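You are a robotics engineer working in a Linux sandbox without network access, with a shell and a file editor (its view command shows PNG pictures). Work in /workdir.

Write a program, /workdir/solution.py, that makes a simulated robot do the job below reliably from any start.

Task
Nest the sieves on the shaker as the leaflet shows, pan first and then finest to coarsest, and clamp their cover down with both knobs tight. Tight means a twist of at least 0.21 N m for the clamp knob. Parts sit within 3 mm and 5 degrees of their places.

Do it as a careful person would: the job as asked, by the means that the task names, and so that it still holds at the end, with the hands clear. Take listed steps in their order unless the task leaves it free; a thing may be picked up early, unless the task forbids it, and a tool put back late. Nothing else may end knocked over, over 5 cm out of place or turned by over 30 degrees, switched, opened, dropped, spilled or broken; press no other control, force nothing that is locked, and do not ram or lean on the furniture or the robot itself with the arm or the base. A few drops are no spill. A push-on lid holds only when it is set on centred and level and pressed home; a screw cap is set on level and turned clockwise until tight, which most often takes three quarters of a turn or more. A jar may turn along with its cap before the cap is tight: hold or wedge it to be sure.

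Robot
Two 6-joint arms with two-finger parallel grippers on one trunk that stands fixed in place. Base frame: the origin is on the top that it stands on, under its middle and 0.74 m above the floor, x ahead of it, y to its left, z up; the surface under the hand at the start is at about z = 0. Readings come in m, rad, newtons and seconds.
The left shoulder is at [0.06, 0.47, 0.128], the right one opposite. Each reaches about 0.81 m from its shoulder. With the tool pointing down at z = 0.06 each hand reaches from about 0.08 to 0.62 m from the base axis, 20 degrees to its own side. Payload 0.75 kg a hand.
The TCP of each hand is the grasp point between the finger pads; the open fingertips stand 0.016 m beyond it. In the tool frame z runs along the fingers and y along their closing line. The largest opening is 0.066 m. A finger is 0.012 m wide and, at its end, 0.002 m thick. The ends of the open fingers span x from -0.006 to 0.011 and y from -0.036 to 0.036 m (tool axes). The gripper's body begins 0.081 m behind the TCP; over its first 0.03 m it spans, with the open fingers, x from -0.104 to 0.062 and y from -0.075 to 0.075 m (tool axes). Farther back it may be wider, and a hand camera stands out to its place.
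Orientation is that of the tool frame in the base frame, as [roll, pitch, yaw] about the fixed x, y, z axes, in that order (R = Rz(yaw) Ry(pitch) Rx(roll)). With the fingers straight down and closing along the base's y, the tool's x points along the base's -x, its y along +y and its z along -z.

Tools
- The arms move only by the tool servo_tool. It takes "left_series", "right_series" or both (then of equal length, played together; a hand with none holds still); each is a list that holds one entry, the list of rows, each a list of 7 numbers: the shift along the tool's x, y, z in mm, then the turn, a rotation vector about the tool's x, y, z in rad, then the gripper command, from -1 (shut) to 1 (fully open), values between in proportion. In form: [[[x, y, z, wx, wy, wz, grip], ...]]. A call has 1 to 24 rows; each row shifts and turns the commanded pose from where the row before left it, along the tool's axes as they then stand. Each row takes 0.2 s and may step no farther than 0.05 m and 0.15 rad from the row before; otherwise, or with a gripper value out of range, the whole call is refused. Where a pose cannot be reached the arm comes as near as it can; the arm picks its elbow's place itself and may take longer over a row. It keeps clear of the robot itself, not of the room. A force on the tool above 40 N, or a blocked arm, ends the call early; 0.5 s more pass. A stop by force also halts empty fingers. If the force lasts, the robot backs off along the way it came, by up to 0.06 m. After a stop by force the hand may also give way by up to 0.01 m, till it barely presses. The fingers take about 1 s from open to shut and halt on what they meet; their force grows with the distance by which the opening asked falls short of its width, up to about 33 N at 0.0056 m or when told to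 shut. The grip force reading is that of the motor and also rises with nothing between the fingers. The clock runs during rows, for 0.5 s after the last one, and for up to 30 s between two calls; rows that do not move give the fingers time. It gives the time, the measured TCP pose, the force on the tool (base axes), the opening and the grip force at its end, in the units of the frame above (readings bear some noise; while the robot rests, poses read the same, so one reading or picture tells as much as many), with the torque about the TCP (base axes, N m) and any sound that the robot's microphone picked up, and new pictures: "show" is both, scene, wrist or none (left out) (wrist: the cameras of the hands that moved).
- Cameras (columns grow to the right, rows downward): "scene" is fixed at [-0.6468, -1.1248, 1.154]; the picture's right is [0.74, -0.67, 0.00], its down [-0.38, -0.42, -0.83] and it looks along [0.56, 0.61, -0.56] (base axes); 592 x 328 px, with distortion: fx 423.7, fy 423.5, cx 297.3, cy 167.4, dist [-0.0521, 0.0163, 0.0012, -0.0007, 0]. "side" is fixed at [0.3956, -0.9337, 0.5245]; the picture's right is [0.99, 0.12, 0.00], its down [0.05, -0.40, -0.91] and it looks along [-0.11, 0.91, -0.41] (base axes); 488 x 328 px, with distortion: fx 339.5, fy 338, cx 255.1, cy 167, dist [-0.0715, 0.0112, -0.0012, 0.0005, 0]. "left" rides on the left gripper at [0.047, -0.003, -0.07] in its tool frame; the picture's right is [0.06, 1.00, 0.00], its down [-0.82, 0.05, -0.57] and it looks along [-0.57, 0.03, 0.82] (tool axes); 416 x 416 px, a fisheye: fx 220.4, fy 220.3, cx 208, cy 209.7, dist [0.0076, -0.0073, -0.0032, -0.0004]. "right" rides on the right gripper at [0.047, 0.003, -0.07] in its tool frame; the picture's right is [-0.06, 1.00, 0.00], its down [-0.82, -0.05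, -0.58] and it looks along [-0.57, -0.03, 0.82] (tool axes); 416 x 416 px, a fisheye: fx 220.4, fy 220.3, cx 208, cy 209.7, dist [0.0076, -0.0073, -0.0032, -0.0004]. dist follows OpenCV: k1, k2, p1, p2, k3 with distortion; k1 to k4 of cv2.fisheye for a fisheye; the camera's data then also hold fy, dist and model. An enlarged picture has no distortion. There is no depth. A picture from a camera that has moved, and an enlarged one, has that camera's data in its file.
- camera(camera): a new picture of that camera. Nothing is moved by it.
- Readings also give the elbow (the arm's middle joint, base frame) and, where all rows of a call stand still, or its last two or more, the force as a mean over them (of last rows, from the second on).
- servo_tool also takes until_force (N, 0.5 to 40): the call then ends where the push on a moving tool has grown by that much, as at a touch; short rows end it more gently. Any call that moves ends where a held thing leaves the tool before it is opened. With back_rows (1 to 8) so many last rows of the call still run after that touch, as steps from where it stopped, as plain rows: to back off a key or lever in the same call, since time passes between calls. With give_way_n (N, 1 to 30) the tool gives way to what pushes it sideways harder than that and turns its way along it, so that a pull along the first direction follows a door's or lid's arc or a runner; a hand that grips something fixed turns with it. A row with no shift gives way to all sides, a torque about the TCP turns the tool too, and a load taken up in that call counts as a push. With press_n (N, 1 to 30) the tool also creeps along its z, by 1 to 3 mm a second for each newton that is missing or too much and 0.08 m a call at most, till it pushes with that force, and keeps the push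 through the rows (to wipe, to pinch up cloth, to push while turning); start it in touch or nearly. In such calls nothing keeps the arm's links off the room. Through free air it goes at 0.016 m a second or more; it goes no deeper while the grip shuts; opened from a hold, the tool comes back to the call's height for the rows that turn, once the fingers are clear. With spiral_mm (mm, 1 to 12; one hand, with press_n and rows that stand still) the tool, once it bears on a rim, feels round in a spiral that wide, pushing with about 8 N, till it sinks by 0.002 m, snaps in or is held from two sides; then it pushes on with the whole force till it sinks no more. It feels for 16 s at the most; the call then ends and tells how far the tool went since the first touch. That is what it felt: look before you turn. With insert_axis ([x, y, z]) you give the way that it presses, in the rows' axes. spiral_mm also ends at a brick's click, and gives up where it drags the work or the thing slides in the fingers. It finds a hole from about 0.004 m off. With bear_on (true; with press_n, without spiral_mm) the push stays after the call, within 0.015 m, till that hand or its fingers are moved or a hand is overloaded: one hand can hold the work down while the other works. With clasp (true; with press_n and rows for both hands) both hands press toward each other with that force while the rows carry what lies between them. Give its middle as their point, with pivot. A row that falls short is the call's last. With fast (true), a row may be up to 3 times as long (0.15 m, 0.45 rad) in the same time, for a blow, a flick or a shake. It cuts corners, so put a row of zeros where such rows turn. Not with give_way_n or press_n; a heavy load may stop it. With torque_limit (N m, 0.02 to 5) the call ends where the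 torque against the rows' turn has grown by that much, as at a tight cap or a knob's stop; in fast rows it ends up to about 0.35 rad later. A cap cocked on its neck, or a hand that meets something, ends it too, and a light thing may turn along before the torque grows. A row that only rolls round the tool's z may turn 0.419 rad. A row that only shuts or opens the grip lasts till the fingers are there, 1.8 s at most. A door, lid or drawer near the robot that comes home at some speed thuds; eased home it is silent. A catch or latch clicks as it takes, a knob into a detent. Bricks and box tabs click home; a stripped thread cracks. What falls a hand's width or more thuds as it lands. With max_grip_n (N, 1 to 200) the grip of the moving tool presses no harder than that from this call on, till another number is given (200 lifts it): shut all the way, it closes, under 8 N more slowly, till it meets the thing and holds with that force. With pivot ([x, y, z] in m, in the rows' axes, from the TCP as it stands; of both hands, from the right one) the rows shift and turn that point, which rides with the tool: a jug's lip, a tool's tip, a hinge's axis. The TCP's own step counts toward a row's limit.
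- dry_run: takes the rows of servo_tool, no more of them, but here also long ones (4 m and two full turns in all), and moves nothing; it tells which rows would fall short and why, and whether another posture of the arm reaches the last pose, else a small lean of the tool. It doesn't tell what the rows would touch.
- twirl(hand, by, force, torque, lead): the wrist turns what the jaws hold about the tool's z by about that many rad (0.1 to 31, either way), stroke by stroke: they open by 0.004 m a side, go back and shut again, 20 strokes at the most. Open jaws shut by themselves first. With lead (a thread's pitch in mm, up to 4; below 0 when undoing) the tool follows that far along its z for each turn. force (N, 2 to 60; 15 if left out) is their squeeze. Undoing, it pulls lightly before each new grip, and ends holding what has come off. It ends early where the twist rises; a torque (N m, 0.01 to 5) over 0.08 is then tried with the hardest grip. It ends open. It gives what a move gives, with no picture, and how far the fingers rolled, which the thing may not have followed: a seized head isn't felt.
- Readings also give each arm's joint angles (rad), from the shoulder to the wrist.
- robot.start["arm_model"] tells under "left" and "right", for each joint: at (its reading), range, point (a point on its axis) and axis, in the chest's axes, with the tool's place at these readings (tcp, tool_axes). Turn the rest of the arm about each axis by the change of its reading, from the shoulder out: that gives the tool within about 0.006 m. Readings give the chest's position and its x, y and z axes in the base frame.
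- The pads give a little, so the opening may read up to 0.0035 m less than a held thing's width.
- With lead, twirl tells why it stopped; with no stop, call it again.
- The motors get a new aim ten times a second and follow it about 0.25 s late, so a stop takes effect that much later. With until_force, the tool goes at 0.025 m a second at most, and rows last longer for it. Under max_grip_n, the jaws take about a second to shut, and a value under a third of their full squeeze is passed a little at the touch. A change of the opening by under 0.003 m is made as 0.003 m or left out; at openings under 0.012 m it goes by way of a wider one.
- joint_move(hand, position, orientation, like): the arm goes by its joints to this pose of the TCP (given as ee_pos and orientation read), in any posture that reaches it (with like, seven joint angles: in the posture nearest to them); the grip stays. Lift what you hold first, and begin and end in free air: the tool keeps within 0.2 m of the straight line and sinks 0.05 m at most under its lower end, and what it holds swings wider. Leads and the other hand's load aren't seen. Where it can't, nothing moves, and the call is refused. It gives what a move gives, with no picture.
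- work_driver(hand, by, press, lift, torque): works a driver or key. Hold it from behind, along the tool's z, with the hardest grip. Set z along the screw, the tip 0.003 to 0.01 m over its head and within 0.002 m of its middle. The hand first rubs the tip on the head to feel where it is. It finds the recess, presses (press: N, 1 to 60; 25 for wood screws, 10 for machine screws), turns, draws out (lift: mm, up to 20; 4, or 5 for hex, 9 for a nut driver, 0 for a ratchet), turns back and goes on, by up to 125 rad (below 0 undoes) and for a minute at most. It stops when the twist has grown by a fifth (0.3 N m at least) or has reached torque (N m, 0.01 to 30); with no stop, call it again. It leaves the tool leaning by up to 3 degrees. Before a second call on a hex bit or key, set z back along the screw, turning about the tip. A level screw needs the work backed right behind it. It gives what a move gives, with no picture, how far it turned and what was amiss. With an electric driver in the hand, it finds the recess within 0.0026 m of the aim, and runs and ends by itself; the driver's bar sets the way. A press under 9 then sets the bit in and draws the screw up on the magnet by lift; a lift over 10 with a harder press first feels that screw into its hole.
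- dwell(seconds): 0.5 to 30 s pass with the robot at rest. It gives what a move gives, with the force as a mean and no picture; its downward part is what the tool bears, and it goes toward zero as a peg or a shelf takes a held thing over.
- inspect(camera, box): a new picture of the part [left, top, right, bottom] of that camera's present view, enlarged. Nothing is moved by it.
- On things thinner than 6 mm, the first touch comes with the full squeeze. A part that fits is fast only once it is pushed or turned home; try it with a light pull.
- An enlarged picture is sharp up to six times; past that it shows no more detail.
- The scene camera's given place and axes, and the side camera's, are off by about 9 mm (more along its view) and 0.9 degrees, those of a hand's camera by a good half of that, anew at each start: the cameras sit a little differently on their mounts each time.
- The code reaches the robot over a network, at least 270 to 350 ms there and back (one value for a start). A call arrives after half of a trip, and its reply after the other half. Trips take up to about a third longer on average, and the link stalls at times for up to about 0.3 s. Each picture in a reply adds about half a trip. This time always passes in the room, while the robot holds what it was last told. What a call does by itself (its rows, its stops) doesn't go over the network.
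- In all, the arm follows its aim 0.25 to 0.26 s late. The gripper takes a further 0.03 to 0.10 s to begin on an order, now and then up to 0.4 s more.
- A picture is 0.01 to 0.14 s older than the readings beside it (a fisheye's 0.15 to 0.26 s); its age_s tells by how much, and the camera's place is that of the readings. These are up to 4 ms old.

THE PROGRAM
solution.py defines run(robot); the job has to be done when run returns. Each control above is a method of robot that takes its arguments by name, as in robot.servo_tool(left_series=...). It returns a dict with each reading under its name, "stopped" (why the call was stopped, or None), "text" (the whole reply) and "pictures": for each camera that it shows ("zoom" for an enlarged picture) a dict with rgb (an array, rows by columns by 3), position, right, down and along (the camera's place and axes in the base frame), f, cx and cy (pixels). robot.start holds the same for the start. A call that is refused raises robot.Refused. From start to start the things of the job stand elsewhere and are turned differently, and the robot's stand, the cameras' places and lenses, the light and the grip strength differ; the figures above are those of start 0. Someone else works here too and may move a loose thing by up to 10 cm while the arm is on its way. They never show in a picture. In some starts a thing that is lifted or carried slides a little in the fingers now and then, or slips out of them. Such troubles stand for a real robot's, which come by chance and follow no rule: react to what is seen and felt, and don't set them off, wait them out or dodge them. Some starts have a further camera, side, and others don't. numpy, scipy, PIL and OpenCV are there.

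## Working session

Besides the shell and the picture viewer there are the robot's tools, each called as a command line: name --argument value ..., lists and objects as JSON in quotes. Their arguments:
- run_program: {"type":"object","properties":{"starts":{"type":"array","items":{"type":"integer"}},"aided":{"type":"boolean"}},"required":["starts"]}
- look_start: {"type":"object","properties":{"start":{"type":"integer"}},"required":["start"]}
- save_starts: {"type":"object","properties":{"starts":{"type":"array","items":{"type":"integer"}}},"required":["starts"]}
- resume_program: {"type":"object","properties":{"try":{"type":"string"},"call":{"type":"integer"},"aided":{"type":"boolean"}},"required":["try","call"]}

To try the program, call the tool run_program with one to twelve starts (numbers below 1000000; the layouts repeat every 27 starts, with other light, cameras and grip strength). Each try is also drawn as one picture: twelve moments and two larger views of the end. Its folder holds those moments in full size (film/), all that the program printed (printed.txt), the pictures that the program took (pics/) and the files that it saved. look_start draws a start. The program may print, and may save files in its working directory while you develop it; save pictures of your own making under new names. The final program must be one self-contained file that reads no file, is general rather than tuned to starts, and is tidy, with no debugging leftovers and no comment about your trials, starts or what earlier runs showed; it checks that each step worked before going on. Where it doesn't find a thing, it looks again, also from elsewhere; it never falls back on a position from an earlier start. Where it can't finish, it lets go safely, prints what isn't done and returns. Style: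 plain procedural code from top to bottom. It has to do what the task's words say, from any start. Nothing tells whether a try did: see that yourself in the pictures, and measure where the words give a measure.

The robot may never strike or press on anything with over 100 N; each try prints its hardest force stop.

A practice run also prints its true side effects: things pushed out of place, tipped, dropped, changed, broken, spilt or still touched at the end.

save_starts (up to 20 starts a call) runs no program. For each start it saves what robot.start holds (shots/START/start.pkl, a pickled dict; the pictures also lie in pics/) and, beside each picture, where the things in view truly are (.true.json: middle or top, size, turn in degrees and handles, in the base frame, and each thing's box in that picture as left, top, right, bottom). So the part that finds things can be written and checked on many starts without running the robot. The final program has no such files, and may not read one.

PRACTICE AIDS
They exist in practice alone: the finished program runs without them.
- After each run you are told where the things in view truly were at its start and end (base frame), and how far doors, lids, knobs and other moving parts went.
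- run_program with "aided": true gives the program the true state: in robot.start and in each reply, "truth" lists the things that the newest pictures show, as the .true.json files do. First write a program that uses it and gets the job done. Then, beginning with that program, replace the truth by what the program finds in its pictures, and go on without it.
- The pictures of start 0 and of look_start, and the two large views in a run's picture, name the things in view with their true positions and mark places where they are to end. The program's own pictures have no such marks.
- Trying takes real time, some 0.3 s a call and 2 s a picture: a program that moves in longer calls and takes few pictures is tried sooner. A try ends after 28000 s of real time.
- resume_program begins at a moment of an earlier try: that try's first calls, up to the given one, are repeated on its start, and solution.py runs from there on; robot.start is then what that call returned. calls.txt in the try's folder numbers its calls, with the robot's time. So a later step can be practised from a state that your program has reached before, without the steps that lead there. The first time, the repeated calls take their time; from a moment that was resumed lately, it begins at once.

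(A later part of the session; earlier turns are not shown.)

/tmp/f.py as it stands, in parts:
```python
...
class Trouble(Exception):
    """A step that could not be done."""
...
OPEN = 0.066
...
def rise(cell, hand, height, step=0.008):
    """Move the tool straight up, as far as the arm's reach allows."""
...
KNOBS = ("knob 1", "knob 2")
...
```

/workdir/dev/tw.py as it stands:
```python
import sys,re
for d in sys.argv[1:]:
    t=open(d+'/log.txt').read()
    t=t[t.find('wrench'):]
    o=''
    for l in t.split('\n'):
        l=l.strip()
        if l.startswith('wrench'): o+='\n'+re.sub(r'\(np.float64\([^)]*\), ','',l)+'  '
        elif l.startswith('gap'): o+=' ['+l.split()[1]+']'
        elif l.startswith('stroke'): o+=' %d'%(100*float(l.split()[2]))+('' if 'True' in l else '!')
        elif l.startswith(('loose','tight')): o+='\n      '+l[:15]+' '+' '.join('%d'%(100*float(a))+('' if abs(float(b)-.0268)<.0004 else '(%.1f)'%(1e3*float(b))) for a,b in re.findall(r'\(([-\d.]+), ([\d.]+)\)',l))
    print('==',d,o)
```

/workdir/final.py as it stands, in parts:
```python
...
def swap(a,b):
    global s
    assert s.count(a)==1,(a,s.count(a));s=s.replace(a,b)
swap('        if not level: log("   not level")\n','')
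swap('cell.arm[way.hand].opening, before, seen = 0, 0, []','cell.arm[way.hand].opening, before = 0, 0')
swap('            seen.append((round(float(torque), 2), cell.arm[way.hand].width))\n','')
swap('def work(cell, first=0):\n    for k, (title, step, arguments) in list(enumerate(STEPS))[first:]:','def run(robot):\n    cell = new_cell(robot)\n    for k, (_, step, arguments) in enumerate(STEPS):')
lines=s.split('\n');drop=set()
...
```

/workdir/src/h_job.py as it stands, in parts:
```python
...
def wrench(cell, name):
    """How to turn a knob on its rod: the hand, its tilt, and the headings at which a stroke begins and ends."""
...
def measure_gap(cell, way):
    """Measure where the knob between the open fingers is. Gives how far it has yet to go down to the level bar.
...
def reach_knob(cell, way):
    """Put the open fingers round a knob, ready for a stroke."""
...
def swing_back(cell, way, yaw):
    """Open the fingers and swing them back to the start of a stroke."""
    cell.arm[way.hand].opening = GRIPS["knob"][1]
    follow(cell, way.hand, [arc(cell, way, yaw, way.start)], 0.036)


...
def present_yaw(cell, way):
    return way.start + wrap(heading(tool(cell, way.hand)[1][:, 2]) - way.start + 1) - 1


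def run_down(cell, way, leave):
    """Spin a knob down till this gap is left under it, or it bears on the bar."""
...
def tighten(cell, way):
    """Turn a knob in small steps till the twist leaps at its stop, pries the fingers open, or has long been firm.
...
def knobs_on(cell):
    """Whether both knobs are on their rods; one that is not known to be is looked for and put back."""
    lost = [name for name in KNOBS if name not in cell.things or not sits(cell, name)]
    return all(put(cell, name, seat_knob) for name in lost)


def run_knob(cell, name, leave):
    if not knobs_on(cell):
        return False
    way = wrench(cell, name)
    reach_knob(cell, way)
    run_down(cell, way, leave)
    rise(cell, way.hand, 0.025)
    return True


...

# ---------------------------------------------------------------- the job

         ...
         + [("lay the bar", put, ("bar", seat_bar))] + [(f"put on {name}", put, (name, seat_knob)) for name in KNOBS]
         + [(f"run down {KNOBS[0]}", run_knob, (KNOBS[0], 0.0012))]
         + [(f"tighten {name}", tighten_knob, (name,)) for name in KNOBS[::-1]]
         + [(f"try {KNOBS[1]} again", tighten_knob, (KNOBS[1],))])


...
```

```bash
cd /workdir && python dev/tw.py runs/053_start53 | cut -c1-300; grep "^@ gap" runs/053_start53/log.txt | cut -c1-220; echo; python dev/tw.py runs/048_start53 | cut -c1-300; grep "^@ gap" runs/048_start53/log.txt | cut -c1-220
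```

```text
== runs/053_start53 
wrench knob 1 'right') [40. 95.  5.] call 2   [7.50] 17 14 16 14 14 13 16 20 16 [4.34] 16 12 13 20 17 10 9 11 15 [1.52] 14 [1.03]
wrench knob 2 'left') [  35.   25. -110.] call 63   [7.50] 16 10 10 15 13 11 [4.66] 15 16 10 17 20 14 [1.94] 15 19 14 [0.46]
      loose idle 0.13 5 4 3 5 4 3 0 1 -1 -5 -1 0 1 2 0 5 5 10
      loose idle 0.13 6 0 3 0 -1 -2 0 0 0 -7 -1 -2 0 0 -2 -2 1 7
      loose idle 0.13 11 9 5 5 10 7 4 2 7 4 4 -3 4 0 3 1 2 10
      tight idle 0.13 14 11 9 6 7 7 7 2 4 11 12 27 44 [-1.13]
wrench knob 1 'right') [40. 95.  5.] call 212   [1.39] 18 25 25 [0.36]
      loose idle 0.14 9 11 13 10 11 11 14 11 12 17 17 11
      loose idle 0.14 18 18 19 19 20 13 15 16 23 22 24 24
      tight idle 0.14 19 21 68(27.4) [-0.34]
wrench knob 2 'left') [  35.   25. -110.] call 280   [-1.11]
      tight idle 0.12 62 [-1.39]
@ gap knob 1 7.50 p(+0,+0,82,t0) s(+0,+0,104,t0) s(-1,+0,126,t0) s(-1,+0,148,t0) s(+0,+0,170,t0) s(-1,+0,192,t0) c(-1,+1,217,t0) b(+1,+1,217,t0,y-90) k(+0,-80,241,t0,y-110) k(+0,+80,241,t0,y-150)
@ gap knob 1 4.34 p(+0,+0,82,t0) s(+0,+0,104,t0) s(-1,+0,126,t0) s(-1,+0,148,t0) s(+0,+0,170,t0) s(-1,+0,192,t0) c(-1,+1,217,t0) b(+1,+1,217,t0,y-90) k(+0,-80,238,t0,y161) k(+0,+80,241,t0,y-150)
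@ gap knob 1 1.52 p(+0,+0,82,t0) s(+0,+0,104,t0) s(-1,+0,126,t0) s(-1,+0,148,t0) s(+0,+0,170,t0) s(-1,+0,192,t0) c(-1,+1,217,t0) b(+1,+1,217,t0,y-90) k(+0,-80,235,t0,y70) k(+0,+80,241,t0,y-150)
@ gap knob 1 1.03 p(+0,+0,82,t0) s(+0,+0,104,t0) s(-1,+0,126,t0) s(-1,+0,148,t0) s(+0,+0,170,t0) s(-1,+0,192,t0) c(-1,+1,217,t0) b(+1,+1,217,t0,y-90) k(+0,-80,235,t0,y-19) k(+0,+80,241,t0,y-150)
@ gap knob 2 7.50 p(+0,+0,82,t0) s(+0,+0,104,t0) s(-1,+0,126,t0) s(-1,+0,148,t0) s(+0,+0,170,t0) s(-1,+0,192,t0) c(-1,+1,217,t0) b(+1,+1,217,t0,y-90) k(+0,-80,235,t0,y-19) k(+0,+80,241,t0,y-150)
@ gap knob 2 4.66 p(+0,+0,82,t0) s(+0,+0,104,t0) s(-1,+0,126,t0) s(-1,+0,148,t0) s(+0,+0,170,t0) s(-1,+0,192,t0) c(-1,+1,217,t0) b(+1,+1,217,t0,y-90) k(+0,-80,235,t0,y-19) k(+0,+80,238,t0,y125)
@ gap knob 2 1.94 p(+0,+0,82,t0) s(+0,+0,104,t0) s(-1,+0,126,t0) s(-1,+0,148,t0) s(+0,+0,170,t0) s(-1,+0,192,t0) c(-1,+1,217,t0) b(+1,+1,217,t0,y-90) k(+0,-80,235,t0,y-19) k(+0,+80,235,t0,y44)
@ gap knob 2 0.46 p(+0,+0,82,t0) s(+0,+0,104,t0) s(-1,+0,126,t0) s(-1,+0,148,t0) s(+0,+0,170,t0) s(-1,+0,192,t0) c(-1,+1,217,t0) b(+1,+1,217,t0,y-90) k(+0,-80,235,t0,y-19) k(+0,+80,234,t0,y1)
@ gap knob 2 -1.13 p(+0,+0,82,t0) s(-1,+0,104,t0) s(-1,-1,126,t0) s(-1,+0,148,t0) s(-1,+0,170,t0) s(-1,+0,192,t1) c(-2,+0,216,t1) b(+0,+1,217,t1,y-89) k(+0,-80,235,t0,y-19) k(+0,+80,232,t0,y-132)
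@ gap knob 1 1.39 p(+0,+0,82,t0) s(-1,+0,104,t0) s(-1,-1,126,t0) s(-1,+0,148,t0) s(-1,+0,170,t0) s(-1,+0,192,t1) c(-2,+0,216,t1) b(+0,+1,217,t1,y-89) k(+0,-80,235,t0,y-19) k(+0,+80,232,t0,y-132)
@ gap knob 1 0.36 p(+0,+0,82,t0) s(-1,+0,104,t0) s(-1,-1,126,t0) s(-1,+0,148,t0) s(-2,+0,170,t0) s(-2,+0,192,t0) c(-2,-1,216,t1) b(-1,+1,216,t1,y-90) k(+0,-80,234,t0,y72) k(+0,+80,232,t0,y-131)
@ gap knob 1 -0.34 p(+0,-1,82,t0) s(-1,-1,104,t0) s(-1,-1,126,t0) s(-1,+0,148,t0) s(-2,-1,170,t0) s(-2,-1,191,t0) c(-2,-1,216,t0) b(-1,+1,216,t0,y-90) k(+0,-80,233,t0,y-123) k(+0,+80,232,t0,y-131)
@ gap knob 2 -1.11 p(+0,-1,82,t0) s(-1,-1,104,t0) s(-1,-1,126,t0) s(-1,+0,148,t0) s(-2,-1,170,t0) s(-2,-1,191,t0) c(-2,-1,216,t0) b(-1,+1,216,t0,y-90) k(+0,-80,233,t0,y-123) k(+0,+80,232,t0,y-131)
@ gap knob 2 -1.39 p(+0,-1,82,t0) s(-1,-1,104,t0) s(-1,-1,126,t0) s(-1,+0,148,t0) s(-2,-1,170,t0) s(-2,-1,191,t0) c(-2,-1,216,t0) b(-1,+1,216,t0,y-90) k(+0,-80,233,t0,y-123) k(+0,+80,232,t0,y-132)

== runs/048_start53 
wrench knob 2 'left') [  35.   25. -110.] call 1   [0.35]
      loose idle 0.12 7 7 6 5 7 7 4 3 4 3 3 5 4 7 9 10 11 10
      tight idle 0.12 7 13 9 9 11 4 0 1 8 3 5 1 5 35 48(27.4) [-0.57]
wrench knob 1 'right') [40. 95.  5.] call 68   [1.55]
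      loose idle 0.14 6 6 3 -4 0 -1 -4 -6 0 7 6 7
      loose idle 0.14 8 6 4 4 1 2 -3 4 1 3 8 11
      loose idle 0.14 7 11 8 10 7 5 5 4 7 9 8 8
      loose idle 0.14 9 12 14 8 8 4 5 7 9 10 13 15
      loose idle 0.14 19 19 19 15 14 2 12 13 20 15 19 19
      loose idle 0.14 14 19 21 20 12 15 15 15 17 21 27 22
      tight idle 0.14 25 25 63(27.6) [-0.75]
wrench knob 2 'left') [  35.   25. -110.] call 177   [-0.77]
      tight idle 0.12 25 41 45 34 16(26.4) 12(25.5) 36(25.6) 25(25.3) 42(24.3) [-0.47]
@ gap p(+0,+0,82,t0) s(+0,+0,104,t0) s(-1,+0,126,t0) s(-1,+0,148,t0) s(-1,+0,170,t0) s(-1,+0,192,t0) c(-1,+1,217,t0) b(+0,+1,217,t1,y-90) k(+0,-80,235,t0,y71) k(+0,+80,233,t0,y92)
@ gap p(+0,+0,82,t0) s(+0,+0,104,t0) s(-1,-1,126,t0) s(-1,+0,148,t0) s(-1,+0,170,t1) s(-1,+0,192,t1) c(-2,+0,217,t1) b(+0,+1,217,t1,y-89) k(+0,-80,235,t0,y71) k(+0,+80,232,t0,y-146)
@ gap p(+0,+0,82,t0) s(+0,+0,104,t0) s(-1,-1,126,t0) s(-1,+0,148,t0) s(-1,+0,170,t1) s(-1,+0,192,t1) c(-2,+0,217,t1) b(+0,+1,217,t1,y-89) k(+0,-80,235,t0,y71) k(+0,+80,232,t0,y-146)
@ gap p(+0,-1,82,t0) s(-1,-1,104,t0) s(-1,-1,126,t0) s(-2,-1,148,t0) s(-2,-1,170,t0) s(-2,-2,191,t0) c(-2,-2,216,t0) b(-1,+1,216,t0,y-90) k(+0,-80,233,t0,y-123) k(+0,+80,232,t0,y-140)
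@ gap p(+0,-1,82,t0) s(-1,-1,104,t0) s(-1,-1,126,t0) s(-2,-1,148,t0) s(-2,-1,170,t0) s(-2,-2,191,t0) c(-2,-2,216,t0) b(-1,+1,216,t0,y-90) k(+0,-80,233,t0,y-123) k(+0,+80,232,t0,y-140)
@ gap p(+0,-1,82,t0) s(-1,-1,104,t0) s(-1,-1,126,t0) s(-2,-1,148,t0) s(-2,-1,170,t0) s(-2,-2,191,t0) c(-3,-2,216,t0) b(-1,+1,216,t0,y-90) k(+0,-80,233,t0,y-123) k(+0,+80,232,t0,y-146)
```

```bash
cd /workdir && python - <<'E'
def sub(f,a,b):
    s=open(f).read();assert s.count(a)==1,(f,a,s.count(a));open(f,'w').write(s.replace(a,b))
f='src/h_job.py'
s=open(f).read()
a=s.index('def run_knob(cell, name, leave):');b=s.index('# ---------------------------------------------------------------- the job')
s=s[:a]+'''def screw(cell, name, leave):
    """Screw a knob down till this gap is left under it; with no gap, till it is tight."""
    if not knobs_on(cell):
        return False
    way = wrench(cell, name)
    reach_knob(cell, way)
    run_down(cell, way, max(leave, 0.0003))
    if not leave:
        tighten(cell, way)
        swing_back(cell, way, present_yaw(cell, way))
        if measure_gap(cell, way) > 0.002:
            raise Trouble("the knob has stuck above the bar")
    rise(cell, way.hand, 0.025)
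    cell.arm[way.hand].opening = OPEN
    return True


'''+s[b:]
open(f,'w').write(s)
sub(f,'''         + [(f"run down {KNOBS[0]}", run_knob, (KNOBS[0], 0.0012))]
         + [(f"tighten {name}", tighten_knob, (name,)) for name in KNOBS[::-1]]
         + [(f"try {KNOBS[1]} again", tighten_knob, (KNOBS[1],))])
''','''         + [("run down knob 1", screw, ("knob 1", 0.0011)), ("tighten knob 2", screw, ("knob 2", 0)),
            ("tighten knob 1", screw, ("knob 1", 0)), ("try knob 2 again", screw, ("knob 2", 0))])
''')
sub('final.py',"swap('cell.arm[way.hand].opening, before, seen = 0, 0, []','cell.arm[way.hand].opening, before = 0, 0')","swap('arm.opening, seen = 0, []','arm.opening = 0')")
sub('final.py',"swap('            seen.append((round(float(torque), 2), cell.arm[way.hand].width))\\n','')","swap('            seen.append((round(float(torque), 2), arm.width))\\n','')")
E
python final.py /tmp/f.py && ./b.sh full
```

```text
1856 lines; longest 124
```

run_program --starts '[72,73,74,75,76,77,79,81,83,84,85,93]'

```text
start 72: the program ran to its end; ended at 1792 s after 898 calls; force stops 0; side effects: none; picture: runs/054_start72/film.png
truly, at the start (base frame, m): catch pan middle [0.536, -0.294, 0.015], turned 101.0 degrees; nesting sieve middle [0.307, 0.388, 0.015], turned -108.0 degrees; nesting sieve middle [0.267, -0.189, 0.015], turned -163.0 degrees; nesting sieve middle [0.423, 0.232, 0.015], turned -91.0 degrees; nesting sieve middle [0.127, -0.287, 0.015], turned 93.0 degrees; nesting sieve middle [0.165, 0.212, 0.015], turned -145.0 degrees; nest cover middle [0.501, 0.407, 0.015], turned 4.0 degrees; clamp bar middle [0.253, 0.024, 0.006], turned -90.0 degrees; clamp knob middle [0.592, -0.1, 0.011], turned 147.0 degrees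; clamp knob middle [0.394, -0.375, 0.011], turned -94.0 degrees; leaflet middle [0.674, 0.421, 0.133], turned -91.0 degrees
truly, at the end (base frame, m): catch pan middle [0.435, 0.04, 0.082], turned 154.0 degrees; nesting sieve middle [0.434, 0.04, 0.104], turned 171.0 degrees; nesting sieve middle [0.434, 0.04, 0.126], turned 114.0 degrees; nesting sieve middle [0.435, 0.04, 0.148], turned -47.0 degrees; nesting sieve middle [0.435, 0.04, 0.17], turned 31.0 degrees; nesting sieve middle [0.435, 0.04, 0.192], turned -61.0 degrees; nest cover middle [0.436, 0.04, 0.216], turned -42.0 degrees; clamp bar middle [0.434, 0.039, 0.216], turned -90.0 degrees; clamp knob middle [0.435, 0.12, 0.233], turned -4.0 degrees; clamp knob middle [0.435, -0.04, 0.233], turned -99.0 degrees; leaflet middle [0.674, 0.421, 0.133], turned -91.0 degrees
The nest is clamped and both knobs are tight.

start 73: the program ran to its end; ended at 1395 s after 648 calls; force stops 0; side effects: none; picture: runs/054_start73/film.png
truly, at the start (base frame, m): catch pan middle [0.504, -0.268, 0.015], turned -87.0 degrees; nesting sieve middle [0.28, 0.473, 0.015], turned 24.0 degrees; nesting sieve middle [0.278, -0.132, 0.015], turned -29.0 degrees; nesting sieve middle [0.49, 0.226, 0.015], turned -86.0 degrees; nesting sieve middle [0.431, -0.405, 0.015], turned -91.0 degrees; nesting sieve middle [0.23, 0.317, 0.015], turned 165.0 degrees; nest cover middle [0.443, 0.404, 0.015], turned -80.0 degrees; clamp bar middle [0.198, 0.066, 0.006], turned 73.0 degrees; clamp knob middle [0.292, -0.01, 0.011], turned -91.0 degrees; clamp knob middle [0.297, 0.05, 0.011], turned -57.0 degrees; leaflet middle [0.669, 0.42, 0.133], turned -90.0 degrees
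truly, at the end (base frame, m): catch pan middle [0.436, 0.04, 0.082], turned -40.0 degrees; nesting sieve middle [0.435, 0.04, 0.104], turned -85.0 degrees; nesting sieve middle [0.435, 0.04, 0.126], turned 63.0 degrees; nesting sieve middle [0.435, 0.04, 0.148], turned -33.0 degrees; nesting sieve middle [0.435, 0.04, 0.17], turned -17.0 degrees; nesting sieve middle [0.435, 0.04, 0.192], turned 45.0 degrees; nest cover middle [0.436, 0.04, 0.216], turned -141.0 degrees; clamp bar middle [0.435, 0.04, 0.216], turned 90.0 degrees; clamp knob middle [0.435, -0.04, 0.233], turned -94.0 degrees; clamp knob middle [0.435, 0.12, 0.233], turned 95.0 degrees; leaflet middle [0.669, 0.42, 0.133], turned -90.0 degrees
The nest is clamped and both knobs are tight.

start 74: the program ran to its end; ended at 1403 s after 647 calls; force stops 0; side effects: none; picture: runs/054_start74/film.png
truly, at the start (base frame, m): catch pan middle [0.484, -0.259, 0.015], turned -61.0 degrees; nesting sieve middle [0.243, 0.407, 0.015], turned 132.0 degrees; nesting sieve middle [0.152, -0.15, 0.015], turned -143.0 degrees; nesting sieve middle [0.442, 0.261, 0.015], turned 96.0 degrees; nesting sieve middle [0.221, -0.322, 0.015], turned -97.0 degrees; nesting sieve middle [0.299, 0.247, 0.015], turned 42.0 degrees; nest cover middle [0.443, 0.392, 0.015], turned 93.0 degrees; clamp bar middle [0.237, 0.04, 0.006], turned 75.0 degrees; clamp knob middle [0.431, -0.136, 0.011], turned -13.0 degrees; clamp knob middle [0.34, -0.219, 0.011], turned -112.0 degrees; leaflet middle [0.622, 0.439, 0.133], turned -93.0 degrees
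truly, at the end (base frame, m): catch pan middle [0.435, 0.04, 0.082], turned -13.0 degrees; nesting sieve middle [0.435, 0.041, 0.104], turned 40.0 degrees; nesting sieve middle [0.434, 0.04, 0.126], turned 110.0 degrees; nesting sieve middle [0.434, 0.04, 0.148], turned 158.0 degrees; nesting sieve middle [0.434, 0.04, 0.17], turned 34.0 degrees; nesting sieve middle [0.435, 0.04, 0.192], turned 72.0 degrees; nest cover middle [0.435, 0.04, 0.216], turned 42.0 degrees; clamp bar middle [0.434, 0.041, 0.216], turned 90.0 degrees; clamp knob middle [0.435, 0.12, 0.233], turned -99.0 degrees; clamp knob middle [0.435, -0.04, 0.233], turned -69.0 degrees; leaflet middle [0.622, 0.439, 0.133], turned -93.0 degrees
The nest is clamped and both knobs are tight.

start 75: the program ran to its end; ended at 1399 s after 670 calls; force stops 0; side effects: none; picture: runs/054_start75/film.png
truly, at the start (base frame, m): catch pan middle [0.574, -0.341, 0.015], turned -150.0 degrees; nesting sieve middle [0.293, 0.443, 0.015], turned 3.0 degrees; nesting sieve middle [0.469, -0.185, 0.015], turned -63.0 degrees; nesting sieve middle [0.468, 0.228, 0.015], turned -3.0 degrees; nesting sieve middle [0.298, -0.225, 0.015], turned 20.0 degrees; nesting sieve middle [0.247, 0.259, 0.015], turned 60.0 degrees; nest cover middle [0.443, 0.402, 0.015], turned -149.0 degrees; clamp bar middle [0.159, 0.025, 0.006], turned -128.0 degrees; clamp knob middle [0.28, 0.094, 0.011], turned 158.0 degrees; clamp knob middle [0.319, -0.121, 0.011], turned -178.0 degrees
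truly, at the end (base frame, m): catch pan middle [0.435, 0.04, 0.082], turned -88.0 degrees; nesting sieve middle [0.436, 0.04, 0.104], turned -123.0 degrees; nesting sieve middle [0.435, 0.04, 0.126], turned -87.0 degrees; nesting sieve middle [0.435, 0.04, 0.148], turned 40.0 degrees; nesting sieve middle [0.435, 0.041, 0.17], turned -51.0 degrees; nesting sieve middle [0.435, 0.04, 0.192], turned -5.0 degrees; nest cover middle [0.435, 0.04, 0.216], turned -118.0 degrees; clamp bar middle [0.434, 0.039, 0.216], turned -90.0 degrees; clamp knob middle [0.435, 0.12, 0.233], turned -54.0 degrees; clamp knob middle [0.435, -0.04, 0.233], turned 145.0 degrees; leaflet middle [0.665, 0.408, 0.133], turned -91.0 degrees
The nest is clamped and both knobs are tight.

start 76: the program ran to its end; ended at 2160 s after 1143 calls; force stops 0; side effects: none; picture: runs/054_start76/film.png
truly, at the start (base frame, m): catch pan middle [0.441, -0.39, 0.015], turned 84.0 degrees; nesting sieve middle [0.234, 0.431, 0.015], turned 153.0 degrees; nesting sieve middle [0.18, -0.183, 0.015], turned 72.0 degrees; nesting sieve middle [0.438, 0.25, 0.015], turned -125.0 degrees; nesting sieve middle [0.251, -0.341, 0.015], turned -72.0 degrees; nesting sieve middle [0.219, 0.149, 0.015], turned -166.0 degrees; nest cover middle [0.401, 0.421, 0.015], turned 58.0 degrees; clamp bar middle [0.229, -0.001, 0.006], turned 38.0 degrees; clamp knob middle [0.467, -0.149, 0.011], turned -48.0 degrees; clamp knob middle [0.315, -0.161, 0.011], turned 95.0 degrees; leaflet middle [0.672, 0.413, 0.133], turned -89.0 degrees
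truly, at the end (base frame, m): catch pan middle [0.435, 0.04, 0.082], turned 147.0 degrees; nesting sieve middle [0.435, 0.04, 0.104], turned 50.0 degrees; nesting sieve middle [0.436, 0.04, 0.126], turned -37.0 degrees; nesting sieve middle [0.435, 0.04, 0.148], turned -98.0 degrees; nesting sieve middle [0.435, 0.041, 0.17], turned 30.0 degrees; nesting sieve middle [0.435, 0.04, 0.192], turned -145.0 degrees; nest cover middle [0.436, 0.04, 0.216], turned 81.0 degrees; clamp bar middle [0.434, 0.04, 0.216], turned 90.0 degrees; clamp knob middle [0.435, 0.12, 0.233], turned 172.0 degrees; clamp knob middle [0.435, -0.04, 0.233], turned 119.0 degrees; leaflet middle [0.672, 0.413, 0.133], turned -89.0 degrees
Not done: tighten knob 1, try knob 2 again (the knob does not get tight).

start 77: the program ran to its end; ended at 1456 s after 708 calls; force stops 1, the hardest at 40 N; side effects: none; picture: runs/054_start77/film.png
truly, at the start (base frame, m): catch pan middle [0.403, -0.367, 0.015], turned -110.0 degrees; nesting sieve middle [0.212, 0.415, 0.015], turned -35.0 degrees; nesting sieve middle [0.335, -0.165, 0.015], turned -96.0 degrees; nesting sieve middle [0.458, 0.295, 0.015], turned -111.0 degrees; nesting sieve middle [0.207, -0.317, 0.015], turned -68.0 degrees; nesting sieve middle [0.234, 0.244, 0.015], turned 65.0 degrees; nest cover middle [0.429, 0.512, 0.015], turned 72.0 degrees; clamp bar middle [0.22, 0.053, 0.006], turned -120.0 degrees; clamp knob middle [0.126, -0.092, 0.011], turned 80.0 degrees; clamp knob middle [0.203, -0.122, 0.011], turned -13.0 degrees; leaflet middle [0.654, 0.408, 0.133], turned -91.0 degrees
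truly, at the end (base frame, m): catch pan middle [0.435, 0.04, 0.082], turned -55.0 degrees; nesting sieve middle [0.435, 0.039, 0.104], turned 123.0 degrees; nesting sieve middle [0.435, 0.04, 0.126], turned -155.0 degrees; nesting sieve middle [0.435, 0.04, 0.148], turned -161.0 degrees; nesting sieve middle [0.434, 0.04, 0.17], turned 41.0 degrees; nesting sieve middle [0.435, 0.04, 0.191], turned 130.0 degrees; nest cover middle [0.435, 0.041, 0.216], turned 5.0 degrees; clamp bar middle [0.434, 0.04, 0.216], turned -90.0 degrees; clamp knob middle [0.435, 0.12, 0.232], turned -179.0 degrees; clamp knob middle [0.435, -0.04, 0.233], turned -63.0 degrees; leaflet middle [0.654, 0.408, 0.133], turned -91.0 degrees
The nest is clamped and both knobs are tight.

start 79: the program ran to its end; ended at 1612 s after 760 calls; force stops 0; side effects: none; picture: runs/054_start79/film.png
truly, at the start (base frame, m): catch pan middle [0.381, -0.159, 0.015], turned -99.0 degrees; nesting sieve middle [0.233, 0.435, 0.015], turned -63.0 degrees; nesting sieve middle [0.198, -0.139, 0.015], turned 30.0 degrees; nesting sieve middle [0.419, 0.287, 0.015], turned 165.0 degrees; nesting sieve middle [0.314, -0.401, 0.015], turned 123.0 degrees; nesting sieve middle [0.185, 0.229, 0.015], turned -180.0 degrees; nest cover middle [0.439, 0.451, 0.015], turned -53.0 degrees; clamp bar middle [0.215, 0.042, 0.006], turned -158.0 degrees; clamp knob middle [0.527, -0.22, 0.011], turned 127.0 degrees; clamp knob middle [0.572, -0.07, 0.011], turned 150.0 degrees
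truly, at the end (base frame, m): catch pan middle [0.435, 0.04, 0.082], turned -144.0 degrees; nesting sieve middle [0.435, 0.039, 0.104], turned -174.0 degrees; nesting sieve middle [0.434, 0.04, 0.126], turned -39.0 degrees; nesting sieve middle [0.434, 0.04, 0.148], turned 127.0 degrees; nesting sieve middle [0.433, 0.04, 0.17], turned -151.0 degrees; nesting sieve middle [0.433, 0.04, 0.192], turned -100.0 degrees; nest cover middle [0.432, 0.04, 0.216], turned -114.0 degrees; clamp bar middle [0.434, 0.04, 0.216], turned -90.0 degrees; clamp knob middle [0.435, -0.04, 0.233], turned 176.0 degrees; clamp knob middle [0.435, 0.12, 0.232], turned -120.0 degrees; leaflet middle [0.662, 0.395, 0.133], turned -87.0 degrees
The nest is clamped and both knobs are tight.

start 81: the program ran to its end; ended at 1605 s after 760 calls; force stops 0; side effects: none; picture: runs/054_start81/film.png
truly, at the start (base frame, m): catch pan middle [0.436, -0.324, 0.015], turned 111.0 degrees; nesting sieve middle [0.239, 0.456, 0.015], turned 79.0 degrees; nesting sieve middle [0.224, -0.197, 0.015], turned 163.0 degrees; nesting sieve middle [0.428, 0.247, 0.015], turned -105.0 degrees; nesting sieve middle [0.233, -0.393, 0.015], turned 3.0 degrees; nesting sieve middle [0.201, 0.254, 0.015], turned -22.0 degrees; nest cover middle [0.466, 0.433, 0.015], turned -65.0 degrees; clamp bar middle [0.21, 0.064, 0.006], turned 113.0 degrees; clamp knob middle [0.635, -0.11, 0.011], turned -145.0 degrees; clamp knob middle [0.39, -0.17, 0.011], turned 71.0 degrees
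truly, at the end (base frame, m): catch pan middle [0.435, 0.04, 0.082], turned 157.0 degrees; nesting sieve middle [0.435, 0.041, 0.104], turned -61.0 degrees; nesting sieve middle [0.435, 0.041, 0.126], turned 64.0 degrees; nesting sieve middle [0.434, 0.04, 0.148], turned -73.0 degrees; nesting sieve middle [0.434, 0.04, 0.17], turned 105.0 degrees; nesting sieve middle [0.434, 0.041, 0.192], turned 56.0 degrees; nest cover middle [0.434, 0.041, 0.216], turned -128.0 degrees; clamp bar middle [0.434, 0.04, 0.216], turned -90.0 degrees; clamp knob middle [0.435, 0.12, 0.233], turned 79.0 degrees; clamp knob middle [0.435, -0.04, 0.233], turned 58.0 degrees; leaflet middle [0.679, 0.36, 0.133], turned -90.0 degrees
The nest is clamped and both knobs are tight.

start 83: the program ran to its end; ended at 1531 s after 734 calls; force stops 0; side effects: none; picture: runs/054_start83/film.png
truly, at the start (base frame, m): catch pan middle [0.424, -0.344, 0.015], turned 169.0 degrees; nesting sieve middle [0.215, 0.396, 0.015], turned -128.0 degrees; nesting sieve middle [0.243, -0.128, 0.015], turned -161.0 degrees; nesting sieve middle [0.422, 0.236, 0.015], turned 123.0 degrees; nesting sieve middle [0.133, -0.297, 0.015], turned 86.0 degrees; nesting sieve middle [0.162, 0.179, 0.015], turned 43.0 degrees; nest cover middle [0.412, 0.459, 0.015], turned -115.0 degrees; clamp bar middle [0.587, -0.004, 0.006], turned -101.0 degrees; clamp knob middle [0.166, -0.007, 0.011], turned -115.0 degrees; clamp knob middle [0.556, -0.169, 0.011], turned -59.0 degrees
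truly, at the end (base frame, m): catch pan middle [0.436, 0.04, 0.082], turned -130.0 degrees; nesting sieve middle [0.436, 0.04, 0.104], turned 128.0 degrees; nesting sieve middle [0.435, 0.039, 0.126], turned 136.0 degrees; nesting sieve middle [0.435, 0.04, 0.147], turned 164.0 degrees; nesting sieve middle [0.435, 0.04, 0.169], turned 13.0 degrees; nesting sieve middle [0.434, 0.04, 0.191], turned 119.0 degrees; nest cover middle [0.435, 0.04, 0.216], turned -85.0 degrees; clamp bar middle [0.434, 0.04, 0.216], turned 90.0 degrees; clamp knob middle [0.435, 0.12, 0.232], turned -21.0 degrees; clamp knob middle [0.435, -0.04, 0.233], turned -74.0 degrees; leaflet middle [0.654, 0.342, 0.133], turned -84.0 degrees
The nest is clamped and both knobs are tight.

start 84: the program ran to its end; ended at 1534 s after 763 calls; force stops 0; side effects: none; picture: runs/054_start84/film.png
truly, at the start (base frame, m): catch pan middle [0.516, -0.152, 0.015], turned 122.0 degrees; nesting sieve middle [0.233, 0.548, 0.015], turned 47.0 degrees; nesting sieve middle [0.271, -0.132, 0.015], turned 60.0 degrees; nesting sieve middle [0.378, 0.278, 0.015], turned 23.0 degrees; nesting sieve middle [0.3, -0.393, 0.015], turned -6.0 degrees; nesting sieve middle [0.203, 0.226, 0.015], turned -89.0 degrees; nest cover middle [0.426, 0.416, 0.015], turned 93.0 degrees; clamp bar middle [0.184, 0.082, 0.006], turned 144.0 degrees; clamp knob middle [0.406, -0.163, 0.011], turned -38.0 degrees; clamp knob middle [0.137, -0.149, 0.011], turned -132.0 degrees; leaflet middle [0.653, 0.447, 0.133], turned -92.0 degrees
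truly, at the end (base frame, m): catch pan middle [0.434, 0.09, 0.082], turned 162.0 degrees; nesting sieve middle [0.434, 0.089, 0.104], turned -102.0 degrees; nesting sieve middle [0.434, 0.089, 0.126], turned 152.0 degrees; nesting sieve middle [0.433, 0.09, 0.148], turned 65.0 degrees; nesting sieve middle [0.432, 0.089, 0.17], turned 92.0 degrees; nesting sieve middle [0.432, 0.089, 0.192], turned -13.0 degrees; nest cover middle [0.432, 0.09, 0.216], turned 63.0 degrees; clamp bar middle [0.435, 0.091, 0.216], turned -90.0 degrees; clamp knob middle [0.435, 0.01, 0.233], turned -58.0 degrees; clamp knob middle [0.435, 0.17, 0.233], turned -16.0 degrees; leaflet middle [0.653, 0.447, 0.133], turned -92.0 degrees
The nest is clamped and both knobs are tight.

start 85: the program ran to its end; ended at 1478 s after 705 calls; force stops 0; side effects: none; picture: runs/054_start85/film.png
truly, at the start (base frame, m): catch pan middle [0.502, -0.262, 0.015], turned 149.0 degrees; nesting sieve middle [0.233, 0.471, 0.015], turned 98.0 degrees; nesting sieve middle [0.338, -0.14, 0.015], turned 102.0 degrees; nesting sieve middle [0.437, 0.38, 0.015], turned -117.0 degrees; nesting sieve middle [0.329, -0.318, 0.015], turned -120.0 degrees; nesting sieve middle [0.246, 0.297, 0.015], turned -84.0 degrees; nest cover middle [0.396, 0.554, 0.015], turned -120.0 degrees; clamp bar middle [0.224, 0.131, 0.006], turned -22.0 degrees; clamp knob middle [0.493, -0.147, 0.011], turned 24.0 degrees; clamp knob middle [0.582, 0.05, 0.011], turned -33.0 degrees
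truly, at the end (base frame, m): catch pan middle [0.435, 0.09, 0.082], turned 123.0 degrees; nesting sieve middle [0.434, 0.09, 0.104], turned -32.0 degrees; nesting sieve middle [0.434, 0.09, 0.126], turned 174.0 degrees; nesting sieve middle [0.434, 0.09, 0.148], turned -173.0 degrees; nesting sieve middle [0.435, 0.09, 0.17], turned -32.0 degrees; nesting sieve middle [0.435, 0.09, 0.191], turned -179.0 degrees; nest cover middle [0.436, 0.089, 0.216], turned 175.0 degrees; clamp bar middle [0.434, 0.091, 0.216], turned 90.0 degrees; clamp knob middle [0.435, 0.01, 0.233], turned 71.0 degrees; clamp knob middle [0.435, 0.17, 0.232], turned 94.0 degrees; leaflet middle [0.669, 0.359, 0.133], turned -92.0 degrees
The nest is clamped and both knobs are tight.

start 93: the program ran to its end; ended at 1379 s after 657 calls; force stops 0; side effects: none; picture: runs/054_start93/film.png
truly, at the start (base frame, m): catch pan middle [0.582, -0.23, 0.015], turned 23.0 degrees; nesting sieve middle [0.194, 0.355, 0.015], turned -104.0 degrees; nesting sieve middle [0.148, -0.168, 0.015], turned 143.0 degrees; nesting sieve middle [0.411, 0.233, 0.015], turned 168.0 degrees; nesting sieve middle [0.244, -0.385, 0.015], turned -30.0 degrees; nesting sieve middle [0.201, 0.213, 0.015], turned 6.0 degrees; nest cover middle [0.37, 0.442, 0.015], turned -67.0 degrees; clamp bar middle [0.119, 0.025, 0.006], turned 110.0 degrees; clamp knob middle [0.333, -0.121, 0.011], turned -165.0 degrees; clamp knob middle [0.571, -0.092, 0.011], turned -48.0 degrees; leaflet middle [0.599, 0.38, 0.133], turned -89.0 degrees
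truly, at the end (base frame, m): catch pan middle [0.385, 0.041, 0.082], turned 72.0 degrees; nesting sieve middle [0.385, 0.04, 0.104], turned 145.0 degrees; nesting sieve middle [0.385, 0.039, 0.126], turned 29.0 degrees; nesting sieve middle [0.385, 0.04, 0.148], turned -180.0 degrees; nesting sieve middle [0.385, 0.039, 0.17], turned 79.0 degrees; nesting sieve middle [0.384, 0.039, 0.192], turned 79.0 degrees; nest cover middle [0.384, 0.039, 0.216], turned -80.0 degrees; clamp bar middle [0.384, 0.041, 0.216], turned 90.0 degrees; clamp knob middle [0.385, -0.04, 0.233], turned 136.0 degrees; clamp knob middle [0.385, 0.12, 0.233], turned 168.0 degrees; leaflet middle [0.599, 0.38, 0.133], turned -89.0 degrees
The nest is clamped and both knobs are tight.
```

```bash
cd /workdir && cp -r src src_v10 && for s in 72 73 74 75 76 77 79 81 83 84 85 93; do echo "== $s"; grep -E "TROUBLE|SOUND|REFUSED|stand up|in the way|not level" runs/054_start$s/log.txt | cut -c1-150; done; python dev/tw.py runs/054_start{72,76,77} | cut -c1-220 | head -150
```

```text
== 72
TROUBLE the blue is not where it was call 119
TROUBLE the left arm fell short: stopped in row 6 (left hand): the held thing left the tool; the commanded pose is now the measured one call 299
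TROUBLE the knob does not get tight call 718
TROUBLE the knob does not get tight call 788
== 73
TROUBLE the bar is not where it was call 280
== 74
== 75
TROUBLE the red is not where it was call 236
== 76
TROUBLE the knob does not get tight call 683
TROUBLE the knob does not get tight call 764
TROUBLE the knob does not get tight call 836
TROUBLE the knob does not get tight call 897
TROUBLE the knob does not get tight call 963
TROUBLE the knob does not get tight call 1027
TROUBLE the knob does not get tight call 1083
TROUBLE the knob does not get tight call 1139
== 77
TROUBLE the left arm fell short: stopped in row 2 (left hand): the force on the tool passed its limit at 40 N (the readings are from after the stop); 
== 79
TROUBLE the right arm fell short: stopped in row 6 (right hand): the held thing left the tool; the commanded pose is now the measured one call 141
TROUBLE the knob 2 cannot be set there as it is held call 396
   not level
== 81
TROUBLE the left arm fell short: stopped in row 7 (left hand): the held thing left the tool; the commanded pose is now the measured one call 123
== 83
== 84
TROUBLE the right arm fell short: stopped in row 5 (right hand): the held thing left the tool; the commanded pose is now the measured one call 94
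TROUBLE the cover is not in the fingers as it should be call 306
== 85
   not level
TROUBLE the left arm fell short: stopped in row 6 (left hand): the held thing left the tool; the commanded pose is now the measured one call 312
== 93
== runs/054_start72 
wrench knob 1 'right') [40. 95.  5.] call 452   [7.50] 21 21 19 19 28 21 16 18 20 [4.67] 22 22 14 15 20 20 20 15 20 [1.93] 22 16 15 [0.83]
wrench knob 2 'left') [  35.   25. -110.] call 513   [7.50] 21 20 21 21 16 19 [4.81] 20 18 16 19 16 17 [2.03] 14 19 7 13 [0.15]
      loose idle 0.14 1 -4 4 -1 5 2 4 1 1 5 6 10 11 12 10 11 11 15
      tight idle 0.14 18 17 16 21 16 17 16 22 24 28 28 33 32 51 [-0.66]
wrench knob 1 'right') [40. 95.  5.] call 622   [0.84] 33 30 [0.28]
      loose idle 0.15 18 19 20 21 22 22 25 24 30 30 34 37
      loose idle 0.15 24(27.3) 21 5(25.7)
      loose idle 0.15 2 12(26.1) 19(25.4)
      loose idle 0.15 10 28(26.1) 18(25.4)
      loose idle 0.15 1 13(26.1) 13(25.4)
      loose idle 0.15 36(27.7) 10 11(25.7)
      loose idle 0.15 5 10(26.1) 15(25.4)
      loose idle 0.15 6(26.1) 13(25.7)
      loose idle 0.15 37(27.7) 3 5(26.1) 26(25.7)
      loose idle 0.15 26(27.3) 25 13(25.7)
      loose idle 0.15 37(27.7) 6 12(26.1) 30(25.7)
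      loose idle 0.15 12 20(25.7)
      loose idle 0.15 8 12(26.1) 15(25.4)
      loose idle 0.15 -4 13(26.1) 18(25.4)
      loose idle 0.15 -8 25(26.1) 21(25.4)
wrench knob 1 'right') [40. 95.  5.] call 721   [-0.24]
      loose idle 0.13 4 36(26.1) 17(25.4)
      loose idle 0.13 10(26.1) 28(25.7)
      loose idle 0.13 12 33(26.1) 17(25.4)
      loose idle 0.13 -6 8(26.1) 10(25.4)
      loose idle 0.13 15(26.1) 18(25.7)
      loose idle 0.13 13(26.1) 34(25.7)
      loose idle 0.13 16(27.7) 5 9(25.7)
      loose idle 0.13 16 28(26.1) 10(25.4)
      loose idle 0.13 15(26.1) 16(25.7)
      loose idle 0.13 12 13(26.1) 3(25.4)
      loose idle 0.13 18(25.7)
      loose idle 0.13 16(25.7)
      loose idle 0.13 33(25.7)
      loose idle 0.13 13(26.1) 13(25.7)
      loose idle 0.13 11 9(26.1) 2(25.4)
wrench knob 1 'right') [40. 95.  5.] call 791   [-0.11]
      loose idle 0.13 22 32(25.7)
      loose idle 0.13 14(26.1) 15(25.7)
      loose idle 0.13 14(26.1) 21(25.7)
      loose idle 0.13 -5 31(26.1) 9(25.4)
      loose idle 0.13 16(26.1) 15(25.7)
      loose idle 0.13 24(25.7)
      loose idle 0.13 16(26.1) 23(25.7)
      loose idle 0.13 -4 17(26.1) 5(25.4)
      loose idle 0.13 15(26.1) 25(25.7)
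      loose idle 0.13 -3 10(26.1) 17(25.4)
      loose idle 0.13 13(26.1) 8(25.7)
      loose idle 0.13 -4 27(26.1) 14(25.4)
      loose idle 0.13 10 12(26.1) 3(25.4)
      loose idle 0.13 13 32(25.7)
      tight idle 0.13 45(25.7) [0.27]
wrench knob 2 'left') [  35.   25. -110.] call 863   [-0.41]
      tight idle 0.14 45 44(27.3) [-0.31]
== runs/054_start76 
wrench knob 1 'right') [40. 95.  5.] call 384   [7.50] 20 19 24 21 20 17 17 19 17 [4.76] 17 19 18 13 19 17 14 14 6 [1.69] 13 18 [1.32] 13 [0.75]
wrench knob 2 'left') [  35.   25. -110.] call 449   [7.50] 21 20 20 20 22 22 [4.85] 22 25 25 25 26 21 [1.79] 21 27 26 [0.36]
      loose idle 0.16 13 11 12 12 10 10 4 6 -4 -2 -2 -1 4 9 8 6 9 14
      loose idle 0.16 17 12 17 11 14 11 6 4 1 2 5 11 8 14 16 21 21 25
      tight idle 0.16 22 31 24 25 26 34 25 25 20 22 25 28 32 33 52(27.9) [-0.66]
wrench knob 1 'right') [40. 95.  5.] call 576   [0.75] 33 [0.30]
      loose idle 0.14 14 16 12 12 14 13 10 10 15 13 15 15
      loose idle 0.14 17 19 23 21 23 27 22 20 23 24 27 28
      loose idle 0.14 35 0 24(26.4) 27(25.2)
      loose idle 0.14 27 19(26.1) 19(25.2)
      loose idle 0.14 28 13(26.4) 25(25.8)
      loose idle 0.14 39 12 24(26.1) 22(25.5)
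      loose idle 0.14 34 22(26.4) 27(26.1) 21(25.2)
      loose idle 0.14 25 16(26.1) 17(25.5)
      loose idle 0.14 26 17(26.1) 31(25.8)
      loose idle 0.14 36 15(26.4) 25(25.5)
      loose idle 0.14 31 20(26.1) 19(25.5)
      loose idle 0.14 26 24(26.1) 21(25.5)
      loose idle 0.14 31 21(26.4) 27(26.1) 18(25.8)
      loose idle 0.14 28 17(26.4) 6(25.8)
      loose idle 0.14 25 20(26.1) 25(25.8)
wrench knob 1 'right') [40. 95.  5.] call 686   [-0.26]
      loose idle 0.14 31 18(26.1) 28(25.8)
      loose idle 0.14 28 25(26.4) 32(25.8)
      loose idle 0.14 28 21(26.1) 28(25.5)
      loose idle 0.14 33 21(26.4) 18(25.8)
      loose idle 0.14 26 20(26.1) 26(25.8)
      loose idle 0.14 28 27(26.1) 15(25.5)
      loose idle 0.14 28 21(26.1) 19(25.5)
      loose idle 0.14 28 19(26.1) 27(25.5)
      loose idle 0.14 23 26(26.1) 22(25.5)
      loose idle 0.14 28 20(26.1) 22(25.5)
      loose idle 0.14 26 21(26.1) 26(25.5)
      loose idle 0.14 27 24(26.1) 28(25.5)
      loose idle 0.14 26 21(26.1) 26(25.5)
      loose idle 0.14 25 17(26.1) 16(25.5)
      loose idle 0.14 28 23(26.1) 18(25.5)
wrench knob 1 'right') [40. 95.  5.] call 767   [-0.25]
      loose idle 0.15 28 19(26.1) 16(25.5)
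      loose idle 0.15 27 16(26.1) 23(25.5)
      loose idle 0.15 25 15(26.1) 23(25.5)
      loose idle 0.15 22 14(26.1) 15(25.2)
      loose idle 0.15 23 21(26.1) 19(25.5)
      loose idle 0.15 19 22(26.1) 20(25.2)
      loose idle 0.15 28 14(26.1) 19(25.5)
      loose idle 0.15 24 18(26.1) 19(25.5)
      loose idle 0.15 -1(25.8)
      loose idle 0.15 22 17(26.1) 11(25.5)
      loose idle 0.15 1(25.8)
      loose idle 0.15 25 10(25.8)
      loose idle 0.15 -3(25.5)
      loose idle 0.15 21 21(25.8)
      loose idle 0.15 -1(26.4) 25(25.8)
wrench knob 1 'right') [40. 95.  5.] call 839   [-0.25]
      loose idle 0.14 -4(25.8)
      loose idle 0.14 26 24(25.8)
      loose idle 0.14 -4(25.8)
      loose idle 0.14 1(25.5)
      loose idle 0.14 3 25(25.8)
      loose idle 0.14 25 15(25.8)
      loose idle 0.14 23 22(25.8)
      loose idle 0.14 -21(26.4) 15(25.5)
      loose idle 0.14 -4(25.5)
      loose idle 0.14 21 20(25.8)
      loose idle 0.14 -18(26.1) 20(25.5)
      loose idle 0.14 4(25.5)
      loose idle 0.14 23 17(25.8)
      loose idle 0.14 28 24(25.8)
      loose idle 0.14 11(26.4) 20(25.5)
wrench knob 1 'right') [40. 95.  5.] call 900   [-0.17]
      loose idle 0.13 25 16(25.8)
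      loose idle 0.13 1(26.4) 15(25.8)
      loose idle 0.13 1(25.5)
      loose idle 0.13 26 24(26.1) 24(25.5)
      loose idle 0.13 27 16(25.8)
      loose idle 0.13 24 17(25.8)
      loose idle 0.13 11(26.4) 20(25.5)
      loose idle 0.13 25 19(25.8)
      loose idle 0.13 -19(26.1) 21(25.5)
      loose idle 0.13 7(25.5)
      loose idle 0.13 30 17(26.1) 18(25.5)
      loose idle 0.13 -22(26.1) 16(25.5)
      loose idle 0.13 28 14(26.1) 15(25.2)
      loose idle 0.13 14(26.4) 21(25.8)
      loose idle 0.13 3(25.5)
wrench knob 1 'right') [40. 95.  5.] call 966   [-0.05]
      loose idle 0.13 -3(25.5)
      loose idle 0.13 -2(25.5)
      loose idle 0.13 23 16(25.8)
      loose idle 0.13 -5(25.8)
      loose idle 0.13 12(26.4) 14(25.5)
      loose idle 0.13 24 20(25.8)
      loose idle 0.13 28 14(26.1) 18(25.5)
      loose idle 0.13 26 12(25.8)
```

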